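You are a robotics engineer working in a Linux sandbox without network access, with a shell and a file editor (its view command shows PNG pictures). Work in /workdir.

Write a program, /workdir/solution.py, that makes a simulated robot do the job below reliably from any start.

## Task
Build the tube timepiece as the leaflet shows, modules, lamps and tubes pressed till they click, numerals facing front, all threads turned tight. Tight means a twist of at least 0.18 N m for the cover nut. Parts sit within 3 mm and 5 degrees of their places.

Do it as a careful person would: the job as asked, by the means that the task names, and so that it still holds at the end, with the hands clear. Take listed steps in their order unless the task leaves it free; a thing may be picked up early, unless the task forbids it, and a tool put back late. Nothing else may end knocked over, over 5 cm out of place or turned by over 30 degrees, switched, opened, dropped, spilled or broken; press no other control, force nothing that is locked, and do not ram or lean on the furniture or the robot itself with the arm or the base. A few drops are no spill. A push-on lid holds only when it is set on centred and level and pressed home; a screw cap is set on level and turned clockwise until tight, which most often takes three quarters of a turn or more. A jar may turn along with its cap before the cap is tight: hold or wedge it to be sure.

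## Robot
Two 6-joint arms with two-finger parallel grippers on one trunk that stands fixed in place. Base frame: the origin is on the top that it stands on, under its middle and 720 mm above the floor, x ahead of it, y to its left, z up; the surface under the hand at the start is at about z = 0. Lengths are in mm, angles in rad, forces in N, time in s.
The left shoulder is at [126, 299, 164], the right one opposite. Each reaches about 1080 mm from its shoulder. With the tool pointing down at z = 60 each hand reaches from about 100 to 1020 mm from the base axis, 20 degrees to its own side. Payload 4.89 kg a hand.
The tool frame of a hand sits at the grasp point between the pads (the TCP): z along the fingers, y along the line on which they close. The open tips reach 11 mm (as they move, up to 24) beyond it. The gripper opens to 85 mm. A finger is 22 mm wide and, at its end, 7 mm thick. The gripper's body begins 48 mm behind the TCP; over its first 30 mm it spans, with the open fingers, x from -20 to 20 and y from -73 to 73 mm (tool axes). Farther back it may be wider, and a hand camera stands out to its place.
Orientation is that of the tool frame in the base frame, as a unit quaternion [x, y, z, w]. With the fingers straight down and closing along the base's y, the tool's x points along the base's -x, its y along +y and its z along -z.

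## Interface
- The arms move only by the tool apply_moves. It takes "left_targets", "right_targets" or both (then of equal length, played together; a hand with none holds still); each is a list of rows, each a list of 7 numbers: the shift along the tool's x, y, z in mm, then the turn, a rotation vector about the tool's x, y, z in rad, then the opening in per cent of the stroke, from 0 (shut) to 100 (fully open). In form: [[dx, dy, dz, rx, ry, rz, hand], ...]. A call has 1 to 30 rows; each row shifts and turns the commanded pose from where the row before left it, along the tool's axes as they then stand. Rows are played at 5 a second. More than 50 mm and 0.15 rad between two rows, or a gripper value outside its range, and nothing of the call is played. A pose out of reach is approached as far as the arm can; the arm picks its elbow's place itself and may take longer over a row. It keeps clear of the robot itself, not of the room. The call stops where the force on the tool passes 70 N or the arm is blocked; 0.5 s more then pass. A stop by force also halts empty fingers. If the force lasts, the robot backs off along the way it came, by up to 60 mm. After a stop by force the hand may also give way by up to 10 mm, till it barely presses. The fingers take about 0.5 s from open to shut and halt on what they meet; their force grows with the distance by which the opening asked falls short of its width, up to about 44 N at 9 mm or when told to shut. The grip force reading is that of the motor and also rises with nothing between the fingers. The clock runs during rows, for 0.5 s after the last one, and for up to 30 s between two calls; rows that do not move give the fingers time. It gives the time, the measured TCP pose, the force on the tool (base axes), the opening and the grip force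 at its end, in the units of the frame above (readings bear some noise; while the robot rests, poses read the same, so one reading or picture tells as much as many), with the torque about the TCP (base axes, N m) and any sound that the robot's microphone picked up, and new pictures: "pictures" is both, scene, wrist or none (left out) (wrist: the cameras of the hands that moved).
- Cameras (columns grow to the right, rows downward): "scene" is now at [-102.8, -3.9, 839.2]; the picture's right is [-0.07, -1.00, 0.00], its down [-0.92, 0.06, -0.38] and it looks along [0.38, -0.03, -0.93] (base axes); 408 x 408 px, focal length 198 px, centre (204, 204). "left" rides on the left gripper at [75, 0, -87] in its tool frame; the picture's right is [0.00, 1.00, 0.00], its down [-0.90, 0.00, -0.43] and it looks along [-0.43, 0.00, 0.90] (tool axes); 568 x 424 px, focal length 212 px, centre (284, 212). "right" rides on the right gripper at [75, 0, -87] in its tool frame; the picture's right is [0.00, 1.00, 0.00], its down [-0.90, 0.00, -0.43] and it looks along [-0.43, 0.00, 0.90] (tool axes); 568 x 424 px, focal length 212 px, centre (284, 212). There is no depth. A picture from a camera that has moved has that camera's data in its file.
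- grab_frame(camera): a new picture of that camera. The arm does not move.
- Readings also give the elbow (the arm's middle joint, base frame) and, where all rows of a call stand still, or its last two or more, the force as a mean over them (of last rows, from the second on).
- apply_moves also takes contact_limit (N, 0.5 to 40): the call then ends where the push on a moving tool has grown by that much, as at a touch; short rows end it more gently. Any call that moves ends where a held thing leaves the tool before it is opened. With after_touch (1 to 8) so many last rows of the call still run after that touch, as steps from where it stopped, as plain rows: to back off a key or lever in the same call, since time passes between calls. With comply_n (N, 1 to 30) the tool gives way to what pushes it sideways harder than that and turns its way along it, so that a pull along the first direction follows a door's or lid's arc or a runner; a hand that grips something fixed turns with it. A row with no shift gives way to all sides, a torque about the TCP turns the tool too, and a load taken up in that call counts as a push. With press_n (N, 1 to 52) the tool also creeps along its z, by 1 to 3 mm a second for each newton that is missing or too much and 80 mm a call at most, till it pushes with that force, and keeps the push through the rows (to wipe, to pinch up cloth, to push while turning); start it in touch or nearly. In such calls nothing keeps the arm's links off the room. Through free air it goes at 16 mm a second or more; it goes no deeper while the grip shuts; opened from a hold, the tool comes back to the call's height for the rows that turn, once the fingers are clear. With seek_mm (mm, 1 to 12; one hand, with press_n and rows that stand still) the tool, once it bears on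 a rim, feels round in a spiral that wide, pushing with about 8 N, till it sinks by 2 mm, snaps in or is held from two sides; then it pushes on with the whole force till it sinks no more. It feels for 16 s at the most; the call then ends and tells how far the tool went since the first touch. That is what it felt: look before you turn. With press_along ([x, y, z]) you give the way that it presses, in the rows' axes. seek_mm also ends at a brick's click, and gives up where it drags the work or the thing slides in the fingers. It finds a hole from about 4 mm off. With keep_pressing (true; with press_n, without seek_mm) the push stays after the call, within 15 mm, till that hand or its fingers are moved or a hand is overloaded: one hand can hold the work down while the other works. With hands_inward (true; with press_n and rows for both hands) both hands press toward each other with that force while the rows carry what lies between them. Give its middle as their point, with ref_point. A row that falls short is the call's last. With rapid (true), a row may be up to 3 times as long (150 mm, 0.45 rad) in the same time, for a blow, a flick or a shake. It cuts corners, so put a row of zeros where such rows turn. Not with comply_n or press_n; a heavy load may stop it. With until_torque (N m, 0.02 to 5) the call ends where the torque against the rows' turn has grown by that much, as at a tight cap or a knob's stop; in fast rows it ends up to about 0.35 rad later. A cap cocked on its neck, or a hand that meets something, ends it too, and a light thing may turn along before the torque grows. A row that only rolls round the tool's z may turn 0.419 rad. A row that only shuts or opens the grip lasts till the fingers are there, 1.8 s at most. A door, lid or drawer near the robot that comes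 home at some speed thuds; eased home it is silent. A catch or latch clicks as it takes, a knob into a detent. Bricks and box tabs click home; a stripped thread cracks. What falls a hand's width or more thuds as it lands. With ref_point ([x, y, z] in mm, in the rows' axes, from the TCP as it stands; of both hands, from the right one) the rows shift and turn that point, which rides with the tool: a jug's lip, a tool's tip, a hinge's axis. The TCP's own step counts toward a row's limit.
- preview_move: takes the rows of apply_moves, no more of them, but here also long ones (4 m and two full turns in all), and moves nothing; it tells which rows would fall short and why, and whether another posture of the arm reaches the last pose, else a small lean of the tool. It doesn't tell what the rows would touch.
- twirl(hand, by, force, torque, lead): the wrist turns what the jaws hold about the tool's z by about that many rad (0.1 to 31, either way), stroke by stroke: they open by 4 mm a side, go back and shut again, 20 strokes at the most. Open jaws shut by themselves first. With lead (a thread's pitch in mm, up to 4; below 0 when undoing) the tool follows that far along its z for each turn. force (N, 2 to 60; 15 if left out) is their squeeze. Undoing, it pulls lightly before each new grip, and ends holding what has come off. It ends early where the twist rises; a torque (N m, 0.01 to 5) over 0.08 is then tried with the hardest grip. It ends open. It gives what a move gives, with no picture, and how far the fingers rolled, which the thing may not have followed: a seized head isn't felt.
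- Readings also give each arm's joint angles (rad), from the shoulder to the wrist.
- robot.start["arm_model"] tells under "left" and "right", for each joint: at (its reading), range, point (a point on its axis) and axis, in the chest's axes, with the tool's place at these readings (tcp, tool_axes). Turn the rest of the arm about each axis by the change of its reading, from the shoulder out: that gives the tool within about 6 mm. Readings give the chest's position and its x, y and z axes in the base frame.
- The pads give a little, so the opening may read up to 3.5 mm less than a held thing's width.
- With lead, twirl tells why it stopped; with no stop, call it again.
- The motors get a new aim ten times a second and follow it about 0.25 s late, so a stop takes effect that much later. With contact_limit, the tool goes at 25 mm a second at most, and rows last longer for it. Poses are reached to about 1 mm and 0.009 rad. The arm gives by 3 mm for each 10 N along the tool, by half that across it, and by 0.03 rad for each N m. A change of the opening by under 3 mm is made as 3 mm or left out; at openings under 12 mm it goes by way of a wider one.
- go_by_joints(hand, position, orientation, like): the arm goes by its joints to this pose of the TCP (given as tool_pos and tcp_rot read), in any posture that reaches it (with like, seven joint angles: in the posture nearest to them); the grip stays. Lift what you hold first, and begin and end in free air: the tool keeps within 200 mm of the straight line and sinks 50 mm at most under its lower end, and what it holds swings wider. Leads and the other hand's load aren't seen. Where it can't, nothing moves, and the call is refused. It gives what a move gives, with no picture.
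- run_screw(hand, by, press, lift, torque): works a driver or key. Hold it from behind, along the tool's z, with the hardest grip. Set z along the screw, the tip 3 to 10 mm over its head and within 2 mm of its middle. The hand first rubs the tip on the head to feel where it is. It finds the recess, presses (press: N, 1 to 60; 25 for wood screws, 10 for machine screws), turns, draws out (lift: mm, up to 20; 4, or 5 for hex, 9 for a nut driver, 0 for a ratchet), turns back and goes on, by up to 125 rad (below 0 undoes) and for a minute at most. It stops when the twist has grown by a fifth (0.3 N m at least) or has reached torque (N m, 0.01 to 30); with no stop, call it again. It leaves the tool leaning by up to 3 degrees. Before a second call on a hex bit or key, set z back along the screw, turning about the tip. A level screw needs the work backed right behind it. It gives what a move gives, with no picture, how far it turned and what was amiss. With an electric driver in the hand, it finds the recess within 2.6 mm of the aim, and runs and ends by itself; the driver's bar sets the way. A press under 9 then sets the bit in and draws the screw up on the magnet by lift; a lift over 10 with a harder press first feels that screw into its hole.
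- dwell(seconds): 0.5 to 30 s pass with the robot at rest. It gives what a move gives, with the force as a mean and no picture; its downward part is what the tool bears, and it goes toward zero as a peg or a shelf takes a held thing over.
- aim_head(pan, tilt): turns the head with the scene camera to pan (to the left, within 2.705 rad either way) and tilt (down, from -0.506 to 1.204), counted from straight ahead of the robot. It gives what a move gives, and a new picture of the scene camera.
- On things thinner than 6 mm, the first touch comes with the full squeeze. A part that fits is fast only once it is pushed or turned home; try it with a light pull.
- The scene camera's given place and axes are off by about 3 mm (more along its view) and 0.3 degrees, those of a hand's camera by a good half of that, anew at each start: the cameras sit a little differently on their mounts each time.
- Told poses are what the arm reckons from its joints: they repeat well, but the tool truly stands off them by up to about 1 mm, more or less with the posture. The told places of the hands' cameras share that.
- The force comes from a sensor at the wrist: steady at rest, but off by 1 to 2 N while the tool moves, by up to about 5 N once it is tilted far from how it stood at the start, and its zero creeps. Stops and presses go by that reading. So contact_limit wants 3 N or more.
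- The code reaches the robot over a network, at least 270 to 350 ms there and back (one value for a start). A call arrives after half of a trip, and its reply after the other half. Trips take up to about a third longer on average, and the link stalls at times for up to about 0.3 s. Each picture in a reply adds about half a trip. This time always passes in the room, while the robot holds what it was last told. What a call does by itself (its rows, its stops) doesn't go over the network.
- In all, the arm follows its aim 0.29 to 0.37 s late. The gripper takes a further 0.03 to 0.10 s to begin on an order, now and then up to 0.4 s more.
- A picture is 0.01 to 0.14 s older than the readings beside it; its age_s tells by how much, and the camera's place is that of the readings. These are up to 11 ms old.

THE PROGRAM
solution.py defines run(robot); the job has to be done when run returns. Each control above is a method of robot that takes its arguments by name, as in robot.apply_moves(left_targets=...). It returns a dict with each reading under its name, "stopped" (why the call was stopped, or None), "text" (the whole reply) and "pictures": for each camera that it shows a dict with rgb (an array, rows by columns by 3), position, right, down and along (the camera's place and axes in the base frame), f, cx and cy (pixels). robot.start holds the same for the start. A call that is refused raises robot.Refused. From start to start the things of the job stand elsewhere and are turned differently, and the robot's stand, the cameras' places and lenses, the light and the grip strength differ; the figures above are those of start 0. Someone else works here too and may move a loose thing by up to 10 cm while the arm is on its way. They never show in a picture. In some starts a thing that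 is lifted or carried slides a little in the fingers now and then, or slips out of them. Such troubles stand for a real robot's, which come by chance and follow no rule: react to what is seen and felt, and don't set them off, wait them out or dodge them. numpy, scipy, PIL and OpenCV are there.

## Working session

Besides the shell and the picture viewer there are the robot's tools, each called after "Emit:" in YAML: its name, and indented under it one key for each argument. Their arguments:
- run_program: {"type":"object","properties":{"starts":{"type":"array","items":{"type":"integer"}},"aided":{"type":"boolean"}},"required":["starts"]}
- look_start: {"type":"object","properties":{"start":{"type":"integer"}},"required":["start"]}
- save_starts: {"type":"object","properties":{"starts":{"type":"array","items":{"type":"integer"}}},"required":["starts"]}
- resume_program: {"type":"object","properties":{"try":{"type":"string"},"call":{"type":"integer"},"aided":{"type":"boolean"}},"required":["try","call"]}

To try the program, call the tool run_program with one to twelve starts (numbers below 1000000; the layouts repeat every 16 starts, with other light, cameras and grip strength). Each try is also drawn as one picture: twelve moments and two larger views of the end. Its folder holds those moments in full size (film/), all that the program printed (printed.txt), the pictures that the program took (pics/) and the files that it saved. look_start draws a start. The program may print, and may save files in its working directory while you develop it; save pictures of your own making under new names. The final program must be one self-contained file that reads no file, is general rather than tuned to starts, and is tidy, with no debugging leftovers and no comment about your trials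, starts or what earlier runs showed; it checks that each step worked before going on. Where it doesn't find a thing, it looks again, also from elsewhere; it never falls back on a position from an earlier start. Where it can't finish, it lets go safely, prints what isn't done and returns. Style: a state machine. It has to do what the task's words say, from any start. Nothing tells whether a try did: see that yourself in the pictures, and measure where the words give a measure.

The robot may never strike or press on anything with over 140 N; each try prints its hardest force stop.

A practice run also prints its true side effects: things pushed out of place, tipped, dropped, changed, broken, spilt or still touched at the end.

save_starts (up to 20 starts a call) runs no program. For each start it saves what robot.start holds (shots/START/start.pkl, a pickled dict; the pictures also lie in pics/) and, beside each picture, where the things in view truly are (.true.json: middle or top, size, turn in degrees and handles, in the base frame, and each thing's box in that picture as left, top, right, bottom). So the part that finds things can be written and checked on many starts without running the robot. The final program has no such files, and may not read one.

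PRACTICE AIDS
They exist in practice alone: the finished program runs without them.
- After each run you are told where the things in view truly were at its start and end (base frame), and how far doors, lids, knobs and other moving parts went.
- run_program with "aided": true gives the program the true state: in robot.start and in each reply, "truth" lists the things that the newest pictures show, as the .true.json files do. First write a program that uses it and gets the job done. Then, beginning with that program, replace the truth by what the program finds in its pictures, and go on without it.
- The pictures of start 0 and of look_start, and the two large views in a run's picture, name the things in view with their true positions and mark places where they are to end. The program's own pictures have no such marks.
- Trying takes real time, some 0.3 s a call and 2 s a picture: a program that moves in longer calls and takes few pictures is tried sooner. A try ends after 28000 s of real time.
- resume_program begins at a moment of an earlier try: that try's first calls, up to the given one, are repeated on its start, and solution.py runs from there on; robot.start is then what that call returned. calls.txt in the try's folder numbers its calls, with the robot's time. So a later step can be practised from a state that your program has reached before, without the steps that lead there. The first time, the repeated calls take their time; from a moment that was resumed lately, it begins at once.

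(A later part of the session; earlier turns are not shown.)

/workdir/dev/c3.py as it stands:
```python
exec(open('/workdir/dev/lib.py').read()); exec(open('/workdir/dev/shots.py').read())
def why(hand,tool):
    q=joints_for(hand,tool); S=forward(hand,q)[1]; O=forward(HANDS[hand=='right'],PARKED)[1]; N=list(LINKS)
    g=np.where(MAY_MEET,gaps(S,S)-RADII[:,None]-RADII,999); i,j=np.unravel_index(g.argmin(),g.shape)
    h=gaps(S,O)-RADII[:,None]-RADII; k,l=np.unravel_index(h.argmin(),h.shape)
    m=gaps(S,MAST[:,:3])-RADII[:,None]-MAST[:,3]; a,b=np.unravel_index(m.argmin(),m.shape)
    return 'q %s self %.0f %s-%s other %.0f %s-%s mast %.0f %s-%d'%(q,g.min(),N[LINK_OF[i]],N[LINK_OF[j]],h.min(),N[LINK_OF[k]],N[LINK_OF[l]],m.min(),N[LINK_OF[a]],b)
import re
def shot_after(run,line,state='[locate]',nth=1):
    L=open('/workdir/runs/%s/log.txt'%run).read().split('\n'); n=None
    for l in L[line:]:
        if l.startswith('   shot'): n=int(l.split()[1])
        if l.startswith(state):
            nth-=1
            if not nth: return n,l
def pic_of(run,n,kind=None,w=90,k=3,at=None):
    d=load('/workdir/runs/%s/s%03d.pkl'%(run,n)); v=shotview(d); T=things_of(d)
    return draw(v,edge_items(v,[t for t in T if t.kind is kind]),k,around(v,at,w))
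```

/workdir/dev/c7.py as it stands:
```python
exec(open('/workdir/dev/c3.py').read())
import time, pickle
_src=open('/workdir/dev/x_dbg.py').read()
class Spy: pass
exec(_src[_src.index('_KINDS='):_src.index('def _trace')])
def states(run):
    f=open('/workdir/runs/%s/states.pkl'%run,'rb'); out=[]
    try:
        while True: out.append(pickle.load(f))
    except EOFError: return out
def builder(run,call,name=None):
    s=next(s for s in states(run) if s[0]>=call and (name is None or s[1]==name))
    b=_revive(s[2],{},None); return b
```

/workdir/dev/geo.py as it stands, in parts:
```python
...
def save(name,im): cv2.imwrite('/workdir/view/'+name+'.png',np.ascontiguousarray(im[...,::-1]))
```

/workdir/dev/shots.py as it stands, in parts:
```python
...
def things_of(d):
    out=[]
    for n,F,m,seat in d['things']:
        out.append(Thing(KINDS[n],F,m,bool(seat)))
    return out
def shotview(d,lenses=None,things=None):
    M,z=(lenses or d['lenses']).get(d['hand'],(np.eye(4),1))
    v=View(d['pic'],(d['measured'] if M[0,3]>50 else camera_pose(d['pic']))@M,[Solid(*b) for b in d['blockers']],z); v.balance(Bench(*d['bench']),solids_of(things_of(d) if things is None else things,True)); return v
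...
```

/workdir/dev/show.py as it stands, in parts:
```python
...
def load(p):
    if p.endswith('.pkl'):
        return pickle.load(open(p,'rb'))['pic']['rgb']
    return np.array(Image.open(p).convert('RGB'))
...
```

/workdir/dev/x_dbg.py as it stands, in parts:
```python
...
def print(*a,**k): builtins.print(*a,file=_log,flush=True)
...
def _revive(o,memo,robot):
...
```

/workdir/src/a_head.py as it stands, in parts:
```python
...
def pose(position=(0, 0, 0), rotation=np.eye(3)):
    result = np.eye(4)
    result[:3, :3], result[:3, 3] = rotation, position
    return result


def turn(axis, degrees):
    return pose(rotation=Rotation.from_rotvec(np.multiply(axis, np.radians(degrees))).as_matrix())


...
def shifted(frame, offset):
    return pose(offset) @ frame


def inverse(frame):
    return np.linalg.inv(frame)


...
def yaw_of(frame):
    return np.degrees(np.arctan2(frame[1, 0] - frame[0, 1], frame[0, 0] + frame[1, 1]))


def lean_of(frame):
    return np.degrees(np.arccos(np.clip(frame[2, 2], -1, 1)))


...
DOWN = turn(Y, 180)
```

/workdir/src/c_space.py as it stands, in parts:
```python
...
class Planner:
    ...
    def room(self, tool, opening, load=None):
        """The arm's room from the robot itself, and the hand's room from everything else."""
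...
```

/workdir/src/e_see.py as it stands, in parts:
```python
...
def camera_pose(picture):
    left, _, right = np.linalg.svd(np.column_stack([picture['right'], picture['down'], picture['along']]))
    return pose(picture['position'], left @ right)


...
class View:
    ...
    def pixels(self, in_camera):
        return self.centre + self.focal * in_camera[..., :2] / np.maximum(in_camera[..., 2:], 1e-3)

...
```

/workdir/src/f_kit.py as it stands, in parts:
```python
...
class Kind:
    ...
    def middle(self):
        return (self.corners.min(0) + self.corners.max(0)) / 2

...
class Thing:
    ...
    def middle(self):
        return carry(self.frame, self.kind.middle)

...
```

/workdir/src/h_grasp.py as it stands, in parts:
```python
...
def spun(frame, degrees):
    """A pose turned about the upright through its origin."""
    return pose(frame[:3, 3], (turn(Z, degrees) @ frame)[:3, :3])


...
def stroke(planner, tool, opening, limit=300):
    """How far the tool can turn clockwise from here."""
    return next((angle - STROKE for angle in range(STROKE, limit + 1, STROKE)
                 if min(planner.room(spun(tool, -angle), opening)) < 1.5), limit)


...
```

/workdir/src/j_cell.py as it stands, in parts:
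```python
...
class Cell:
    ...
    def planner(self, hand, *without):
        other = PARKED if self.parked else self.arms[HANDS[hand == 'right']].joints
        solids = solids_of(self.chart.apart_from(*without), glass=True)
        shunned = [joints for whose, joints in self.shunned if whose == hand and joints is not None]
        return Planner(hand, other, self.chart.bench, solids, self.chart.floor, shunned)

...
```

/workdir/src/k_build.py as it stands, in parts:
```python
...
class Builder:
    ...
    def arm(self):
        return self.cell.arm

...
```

```bash
cd /workdir && cat > dev/u7.py <<'E'
exec(open('/workdir/dev/c7.py').read())
S=[s for s in states('068_start175') if s[1]=='screw']
for s in S:
    b=_revive(s[2],{},None); a=b.arm
    print(s[0],a.hand,a.aim[:3,3],yaw_of(a.aim@DOWN).round(),b.grasp.pinch.release,b.cell.shunned)
    if a.aim[1,3]>0: keep=b
b=keep
j=json.load(open('/workdir/runs/067_start175/pics/420_left.json')); C=camera_pose(j); T=C@inverse(MOUNT0); print(T[:3,3],yaw_of(T@DOWN),lean_of(T@DOWN))
T=pose((*T[:2,3].round(),b.arm.aim[2,3]),(turn(Z,yaw_of(T@DOWN))@DOWN)[:3,:3]); P=b.cell.planner('left')
for dz in (0,-3,-6):
  print(dz,stroke(P,shifted(T,dz*Z),b.grasp.pinch.release),[tuple(np.round(P.room(spun(shifted(T,dz*Z),-a),b.grasp.pinch.release)).astype(int).tolist()) for a in range(0,301,15)])
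E
python3 dev/u7.py; sed -n 421,436p runs/067_start175/calls.txt | tr '\n' ';'; grep -n "" runs/068_start170/log.txt | grep -B14 -A12 "met something" | cut -c1-170 | grep -v "shot\|  host" | head -70
```

```text
364 left [134.    39.    75.68] 107.0 34.8 []
480 left [ 200.  -191.    74.6] 76.0 34.8 [('left', array([ 1.24,  1.26,  0.26,  1.63,  1.56, -0.07])), ('left', array([ 1.23,  1.26,  0.25,  1.62,  1.54, -0.34])), ('left', array([1.21, 1.23, 0.31, 1.6 , 1.52, 2.39])), ('left', array([1.22, 1.16, 0.41, 1.68, 1.58, 2.75])), ('left', array([1.23, 1.26, 0.25, 1.62, 1.54, 2.8 ]))]
[133.91  37.09  80.89] 107.0849256730658 0.22589329755713886
0 300 [(15, 9), (31, 9), (36, 9), (44, 9), (51, 9), (54, 9), (50, 9), (50, 9), (52, 9), (46, 9), (38, 9), (32, 9), (30, 9), (31, 9), (36, 9), (44, 9), (51, 9), (54, 9), (54, 9), (54, 9), (52, 9)]
-3 300 [(15, 6), (29, 6), (34, 6), (42, 6), (50, 6), (54, 6), (50, 6), (50, 6), (51, 6), (44, 6), (36, 6), (30, 6), (28, 6), (29, 6), (34, 6), (42, 6), (50, 6), (54, 6), (54, 6), (54, 6), (51, 6)]
-6 300 [(15, 3), (27, 3), (32, 3), (40, 3), (50, 3), (52, 3), (49, 3), (49, 3), (51, 3), (42, 3), (34, 3), (28, 3), (25, 3), (27, 3), (32, 3), (40, 3), (50, 3), (54, 3), (54, 3), (54, 3), (51, 3)]
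421 826.1 s apply_moves;422 827.5 s apply_moves;423 829.2 s apply_moves;424 830.6 s apply_moves;425 831.8 s go_by_joints;426 833.2 s apply_moves;427 834.5 s apply_moves;428 836.3 s apply_moves;429 837.7 s apply_moves;430 838.9 s go_by_joints;431 840.3 s apply_moves;432 841.6 s apply_moves;433 843.2 s apply_moves;434 844.6 s apply_moves;435 845.8 s go_by_joints;436 847.1 s apply_moves;551:      miss 0.47 [175.41 243.81   0.75] 7.13
552:      peck 6 touch 7.1 height 7.1 [-0.4 -0.1  3. ] [] [-1.05  1.92]
554:      load 0.47 0.39 [ 0.12  0.31 -0.01] [-0.  0.  0.] gap 17.2
556:      miss 0.44 [175.31 243.68   0.9 ] 7.12
558:      load 0.44 0.40 [-0.13  0.42  0.03] [-0.  -0.1 -0. ] gap 17.2
560:      miss 0.18 [175.44 243.98   1.24] 6.96
561:      peck 7 touch 6.7 height 6.7 [-1.5  0.9  5.9] [] [-0.39  1.56]
563:      load 0.45 0.38 [0.06 0.02 0.02] [-0.  -0.1  0. ] gap 17.2
565:align: the tube met something above its seat
566:[recover] t 1821.0 call 883 cpu 0.0 
569:[review] t 1825.5 call 887 cpu 0.9 
571:      load 0.47 0.37 [-0.27 -0.15  0.02] [ 0.  -0.1  0. ] gap 17.2
573:align: the tube met something above its seat
574:[recover] t 1839.0 call 894 cpu 0.0 
577:[review] t 1843.3 call 898 cpu 0.8 
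578:[plan_anew] t 1843.3 call 898 cpu 0.0 left seat None cost 15 lean 4/0 open 31
580:      load 0.92 0.52 [6.95 0.13 0.1 ] [ 0.  -0.1  0. ] gap 17.2
583:      load 0.89 0.57 [ 0.   -0.01  0.02] [ 0.  -0.1 -0. ] gap 17.2
```

```bash
cd /workdir && sed -n 412,421p runs/067_start175/calls.txt | tr '\n' ';'; echo; sed -n 352,366p runs/068_start175/calls.txt | tr '\n' ';'; echo;  grep -n "" runs/068_start170/log.txt | sed -n '488,549p;580,640p' | cut -c1-125 | grep -v "  host\|miss " | sed 's/  */ /g' | head -75
```

```text
412 813.0 s apply_moves;413 814.7 s apply_moves;414 816.1 s apply_moves;415 817.3 s go_by_joints;416 818.6 s apply_moves;417 820.0 s apply_moves;418 822.2 s apply_moves;419 823.6 s apply_moves;420 824.8 s go_by_joints;421 826.1 s apply_moves;
352 707.9 s go_by_joints;353 709.1 s apply_moves;354 712.1 s apply_moves;355 713.3 s go_by_joints;356 714.5 s apply_moves;357 716.8 s apply_moves;358 718.2 s apply_moves;359 720.0 s apply_moves;360 721.1 s apply_moves;361 722.3 s go_by_joints;362 723.5 s apply_moves;363 726.1 s apply_moves;364 728.1 s apply_moves;365 734.2 s apply_moves;366 735.6 s apply_moves;
488: shot 103 left t 1638.9 [169. 226. 105.] yaw -158 lean 0
489: load 0.40 0.41 [1.24 0.28 0.08] [-0. -0. -0.] gap 17.2
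492: shot 104 left t 1642.9 [168. 225. 103.] yaw -158 lean 0
493: load 0.50 0.41 [-0.75 0.28 2.5 ] [-0. -0.1 -0. ] gap 17.2
496: shot 105 left t 1646.9 [170. 226. 105.] yaw -158 lean 0
497: load 0.38 0.39 [-0.3 0.62 -0.01] [-0. -0.1 -0. ] gap 17.2
500: peck 1 touch 9.7 height 9.8 [0.9 0.9 2.1] [] [-0.07 2.25]
501: shot 106 left t 1664.8 [170. 226. 105.] yaw -158 lean 1
502: load 0.49 0.40 [-0.54 0.33 -0.03] [-0. -0. 0.] gap 17.2
505: shot 107 left t 1668.8 [170. 226. 105.] yaw -158 lean 0
506: load 0.50 0.40 [-0.72 0.53 -0.01] [-0. -0. -0.] gap 17.2
509: peck 2 touch 7.2 height 7.0 [-0.7 0.3 3. ] [] [-0.06 2.51]
510: shot 108 left t 1686.8 [170. 227. 105.] yaw -158 lean 0
511: load 0.46 0.40 [-0.33 0.34 -0.04] [-0. 0.1 0. ] gap 17.2
514: shot 109 left t 1690.7 [170. 227. 105.] yaw -158 lean 0
515: load 0.43 0.40 [-0.3 0.38 -0.03] [-0. 0. 0.] gap 17.2
518: peck 3 touch 7.5 height 7.3 [-0.2 1.2 2.7] [] [-0.05 3.37]
519: shot 110 left t 1710.1 [169. 226. 148.] yaw -158 lean 0
520: load 0.53 0.38 [-0.99 -0.02 -0.04] [ 0. -0.1 -0. ] gap 17.2
522: shot 111 left t 1715.6 [170. 227. 105.] yaw -158 lean 0
523: load 0.48 0.40 [0.26 0.47 0.03] [-0. -0. 0.] gap 17.2
526: peck 4 touch 7.3 height 7.0 [-0.8 0.7 5.7] [] [-0.29 3.6 ]
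527: shot 112 left t 1735.0 [169. 226. 105.] yaw -158 lean 0
528: load 0.47 0.40 [0.49 0.61 0.04] [-0. -0. -0.] gap 17.2
531: shot 113 left t 1739.0 [168. 226. 105.] yaw -158 lean 1
532: load 0.41 0.41 [0.47 0.36 0.02] [-0. 0. -0.] gap 17.2
535: shot 114 left t 1743.2 [169. 226. 105.] yaw -158 lean 0
536: load 0.54 0.39 [2.55 1.03 0.02] [-0. -0. -0.] gap 17.2
539: shot 115 left t 1747.2 [166. 226. 105.] yaw -158 lean 1
540: load 0.44 0.43 [0.29 0.17 0.03] [-0. -0. -0.] gap 17.2
543: peck 5 touch 7.6 height 7.8 [-0.6 -0.1 3.5] [] [-3.54 2.17]
544: shot 116 left t 1766.0 [169. 226. 105.] yaw -158 lean 0
545: load 0.48 0.40 [-0.03 0.41 0.01] [-0. 0. -0.] gap 17.2
548: shot 117 left t 1769.9 [170. 226. 105.] yaw -158 lean 0
549: load 0.47 0.40 [-0.06 0.29 0. ] [-0. -0. 0.] gap 17.2
580: load 0.92 0.52 [6.95 0.13 0.1 ] [ 0. -0.1 0. ] gap 17.2
582: shot 125 left t 1865.4 [200. 837. 124.] yaw 80 lean 0
583: load 0.89 0.57 [ 0. -0.01 0.02] [ 0. -0.1 -0. ] gap 17.2
585: shot 126 left t 1870.7 [200. 837. 82.] yaw 80 lean 0
586: load 0.81 0.67 [ 0.01 -0.02 -0.02] [0. 0. 0.] gap 17.2
588: peck 0 touch 0.4 height 0.4 [-0.2 0.3 0.2] [] [0.34 0.22]
589:[locate] t 1877.9 call 914 cpu 0.0 tube [199.28 836.17 7.69] y-115 t0 m0.00
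590: shot 127 left t 1884.6 [163. 857. 105.] yaw -30 lean 15
591: mark 1.49 at -115
592:[read_tube] t 1884.6 call 918 cpu 0.4 tube [200.83 836.82 7. ] y-115 t0 m0.00
593:[plan] t 1884.6 call 918 cpu 0.5 left seat 12 cost 15 lean 0/0 open 31
594: shot 128 left t 1892.8 [201. 837. 123.] yaw 80 lean 0
595: hover 0.7335664572796039 [-1.08 -0.06 0. ] 0.0
596: weight 0.5
597:[take] t 1902.0 call 929 cpu 0.0 
598: shot 129 left t 1922.6 [165. 223. 148.] yaw -158 lean 1
599: load 0.57 0.51 [-0.07 0.56 -0.04] [-0. -0.1 0. ] gap 17.2
601: shot 130 left t 1928.1 [165. 224. 104.] yaw -158 lean 0
602: load 0.51 0.47 [ 0.14 0.04 -0.05] [0. 0. 0.] gap 17.2
605: peck 0 touch 0.8 height 0.8 [-0.1 0. 0.6] [] [ 0.16 -0.64]
606: ! apply_moves 941 stopped in row 13 (left hand): the torque grew by the amount asked; the commanded pose is now the
607: ! apply_moves 942 stopped in row 24 (left hand): the torque grew by the amount asked; the commanded pose is now the
608: ends [ 12.7 -13.2] []
609: ! apply_moves 945 None ['snap']
610: press 18 height -0.5 [-5.1 2.2 17.3] ['snap']
611:[check] t 1953.6 call 950 cpu 0.0 
612:[locate] t 1953.6 call 950 cpu 0.0 tube [225.61 769.18 7. ] y-115 t0 m0.00
613: shot 131 left t 1965.5 [190. 790. 105.] yaw -30 lean 15
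614: mark 1.50 at -106
615:[read_tube] t 1965.5 call 955 cpu 0.7 tube [225.61 769.1 7. ] y-106 t0 m0.00
616:[plan] t 1965.5 call 955 cpu 0.4 left seat 11 cost 21 lean 0/0 open 31
617: shot 132 left t 1973.7 [226. 769. 123.] yaw 74 lean 0
618: hover 0.9322301814164922 [-0.75 0.35 0. ] 1.7075472925031877e-06
619: weight 1.1
620:[take] t 1983.0 call 966 cpu 0.0 
621: shot 133 left t 1999.2 [117. 217. 146.] yaw -173 lean 1
622: load 0.49 0.49 [0.05 0.46 0.01] [ 0. -0.1 0. ] gap 18.1
624: shot 134 left t 2004.6 [117. 218. 104.] yaw -173 lean 0
625: load 0.72 0.48 [ 0.15 -0.02 -0.05] [0. 0.1 0. ] gap 18.1
628: shot 135 left t 2008.6 [117. 217. 104.] yaw -173 lean 0
```

```bash
cd /workdir && sed -n 396,412p runs/067_start175/calls.txt | awk '{printf "%s:%s:%s ",$1,$2,substr($4,1,2)}'; echo; grep -n "" runs/068_start170/log.txt | sed -n '470,487p' | cut -c1-125 | sed 's/  */ /g'; sed -n '/^def find_held/,/^def /p' src/g_find.py | head -40; sed -n '/^TUBE = /,/^[A-Z_]* = /p' src/f_kit.py
```

```text
396:790.4:ap 397:791.9:ap 398:793.6:ap 399:795.0:ap 400:796.1:go 401:797.5:ap 402:798.9:ap 403:800.6:ap 404:802.0:ap 405:803.1:go 406:804.5:ap 407:805.9:ap 408:807.7:ap 409:809.0:ap 410:810.2:go 411:811.6:ap 412:813.0:ap 
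470:[take] t 1594.0 call 760 cpu 0.0 
471: shot 99 left t 1607.7 [165. 223. 147.] yaw -158 lean 0
472: load 0.53 0.37 [-5.59 0.51 0.01] [-0. -0.2 -0. ] gap 17.2
473: host 0.79 [-0.31 0.14 -0.56] -0.0 
474: shot 100 left t 1613.2 [169. 226. 103.] yaw -158 lean 0
475: load 0.44 0.39 [0.44 0.58 0.03] [-0. -0. 0.] gap 17.2
476: host 0.73 [-0. -0.13 0.55] -0.1 
477: miss 0.49 [175.05 243.79 1.08] 7.02
478: shot 101 left t 1617.2 [168. 226. 104.] yaw -158 lean 0
479: load 0.48 0.41 [0.16 0.72 0.04] [-0. -0. 0.] gap 17.2
480: host 0.76 [ 0.25 0.05 -0.06] 0.1 
481: miss 0.53 [175.3 243.85 1.03] 7.08
482: shot 102 left t 1621.2 [169. 226. 104.] yaw -158 lean 0
483: load 0.56 0.39 [0.32 0.9 2.5 ] [ 0. 0. -0.] gap 17.2
484: host 0.75 [ 0.25 -0.07 -0.09] -0.0 
485: miss 0.29 [175.55 243.78 0.94] 7.05
486: ! apply_moves 777 None ['pop']
487: peck 0 touch 5.9 height 6.0 [0.7 0.2 2.6] ['pop'] [-0.3 2.37]
def find_held(view, kind, frame, pivot, turning):
    """A part's pose in the fingers, and its share of edges. It counts as slid only if it fits clearly better so.

    A turn about its own axis is looked for only on request, as it shows well only against a distant ground.
    """
    def attempt(slide, doubt):
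        spreads = (0.8, 0.5, 0.2, 0.1, 0.3, (2 if turning else 0.4) * (kind.period > 0))
        found, share = fit([view], kind, pivot @ slide @ inverse(pivot) @ frame, spreads, pivot=pivot)
        return share - doubt if share > 0.4 or not doubt else 0, found, share

    along = (2.5, -2.5, 5, -5) + (9, -9, 26, -26) * (kind is COVER)
    deeper = {COVER: (2.5, 4.5, 6.5), TUBE: (2.5, -2.5, 4.5, -4.5)}.get(kind, ())
    slides = [*np.outer(along, X), *np.outer(deeper, Z)]
    attempts = [attempt(pose(), 0), *[attempt(pose(slide), 0.12) for slide in slides]]
    if turning and kind in MODULES:
        attempts += [attempt(turn(frame[:3, 2] @ pivot[:3, :3], yaw), 0.06) for yaw in (5, -5, 10, -10, 16, -16)]
    return max(attempts, key=lambda result: result[0])[1:]


def sight_of(view, thing, solids):
TUBE = Kind('tube', 'black', [
    cylinder(0, 0, 3.5, 0, 7, edged=False), cylinder(0, 0, 9.3, 7, 15, 'black'),
    cylinder(0, 0, 6.5, 15, 47.6, 'black', edged=False), cylinder(0, 0, 7.25, 47.6, 48, 'mica')],
    period=0, tips=(90,), pinches=all_round(18, 64, (46, 36.5), (38, 15)), entry=7.2,
    glass=(cylinder(0, 0, 9.1, 15, 64),))
TUBE_HOLDER = Kind('tube holder', 'grey', [block(0, 0, 190, 88, 0, HOLDER_TOP, 'grey')],
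```

```bash
cd /workdir && cat > dev/u8.py <<'E'
import pickle,glob,re,collections,numpy as np
out=[]
for d in sorted(glob.glob('/workdir/runs/0[56]*_start*')):
    try: f=open(d+'/raw.pkl','rb')
    except OSError: continue
    H=[]
    try:
        while True:
            c,n,k,r=pickle.load(f); H+=re.findall('snap|pop',' '.join(re.findall('heard: (.*)',r['text'])))
    except EOFError: pass
    L=open(d+'/log.txt').read()
    if L.count('[check]')>=16 and 'Not done' not in L: out.append((d[14:],H.count('snap'),H.count('pop')))
print(len(out),[o for o in out if o[1:]!=(11,0)])
E
python3 dev/u8.py; grep -h -B1 "\[check\]" runs/06[3468]*/log.txt | grep -o "press [0-9]*\|board [0-9]*" | sort | uniq -c | tr '\n' ' '; python3 - <<'E'
exec(open('/workdir/dev/c7.py').read())
ims=[]
for n in (99,100,129):
    d=load('/workdir/runs/068_start170/s%03d.pkl'%n); v=shotview(d); T=things_of(d); th=T[d['load']]
    c=v.pixels(th.middle[None])[0].astype(int); raw=(d['pic']['rgb'][c[1]-60:c[1]+60,c[0]-45:c[0]+45]/255.)**0.6*255
    ims.append(cv2.resize(raw,None,fx=5,fy=5,interpolation=cv2.INTER_CUBIC))
save('a',np.hstack(ims))
E
```

```text
60 [('052_start109', 12, 1), ('058_start122', 12, 1), ('063_start138', 12, 1), ('064_start142', 12, 1), ('064_start152', 12, 1), ('066_start15', 12, 1), ('068_start170', 11, 1)]
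    235 press 18      80 press 25      24 press 32       6 press 39 Traceback (most recent call last):
  File "<stdin>", line 6, in <module>
cv2.error: OpenCV(4.12.0) /io/opencv/modules/imgproc/src/resize.cpp:4208: error: (-215:Assertion failed) !ssize.empty() in function 'resize'
```

View /workdir/view/a.png

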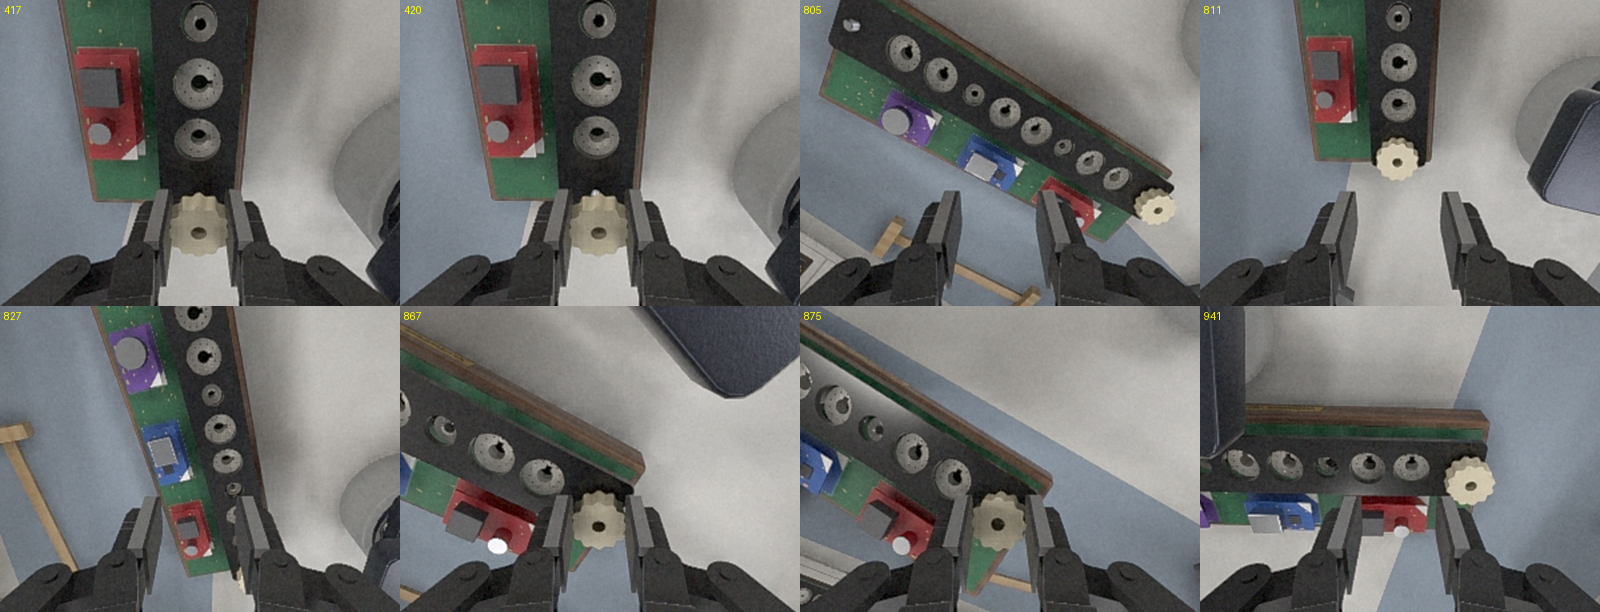

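```bash
cd /workdir && cat dev/shots.py | head -12 | cut -c1-200; python3 - <<'E'
exec(open('/workdir/dev/c7.py').read())
ims=[]
for n in (99,100,129):
    d=load('/workdir/runs/068_start170/s%03d.pkl'%n); rgb=d['pic']['rgb']
    raw=(rgb[190:310,239:329]/255.)**0.6*255
    ims.append(cv2.resize(raw,None,fx=5,fy=5,interpolation=cv2.INTER_CUBIC))
save('a',np.hstack(ims))
E
```

```text
exec(open('/workdir/dev/truth.py').read())
KINDS={k.name:k for k in (PLINTH,COVER,TUBE_HOLDER,MODULE_HOLDER,COVER_REST,*MODULES,NUT,SPACER,LAMP,TUBE)}
def rundir(s): return sorted(glob.glob('/workdir/runs/*_start%d'%s))[-1] if isinstance(s,int) else '/workdir/runs/'+s
def things_of(d):
    out=[]
    for n,F,m,seat in d['things']:
        out.append(Thing(KINDS[n],F,m,bool(seat)))
    return out
def shotview(d,lenses=None,things=None):
    M,z=(lenses or d['lenses']).get(d['hand'],(np.eye(4),1))
    v=View(d['pic'],(d['measured'] if M[0,3]>50 else camera_pose(d['pic']))@M,[Solid(*b) for b in d['blockers']],z); v.balance(Bench(*d['bench']),solids_of(things_of(d) if things is None else things,T
def shots(s): return [load(f) for f in sorted(glob.glob(rundir(s)+'/s[0-9]*.pkl'))]
```

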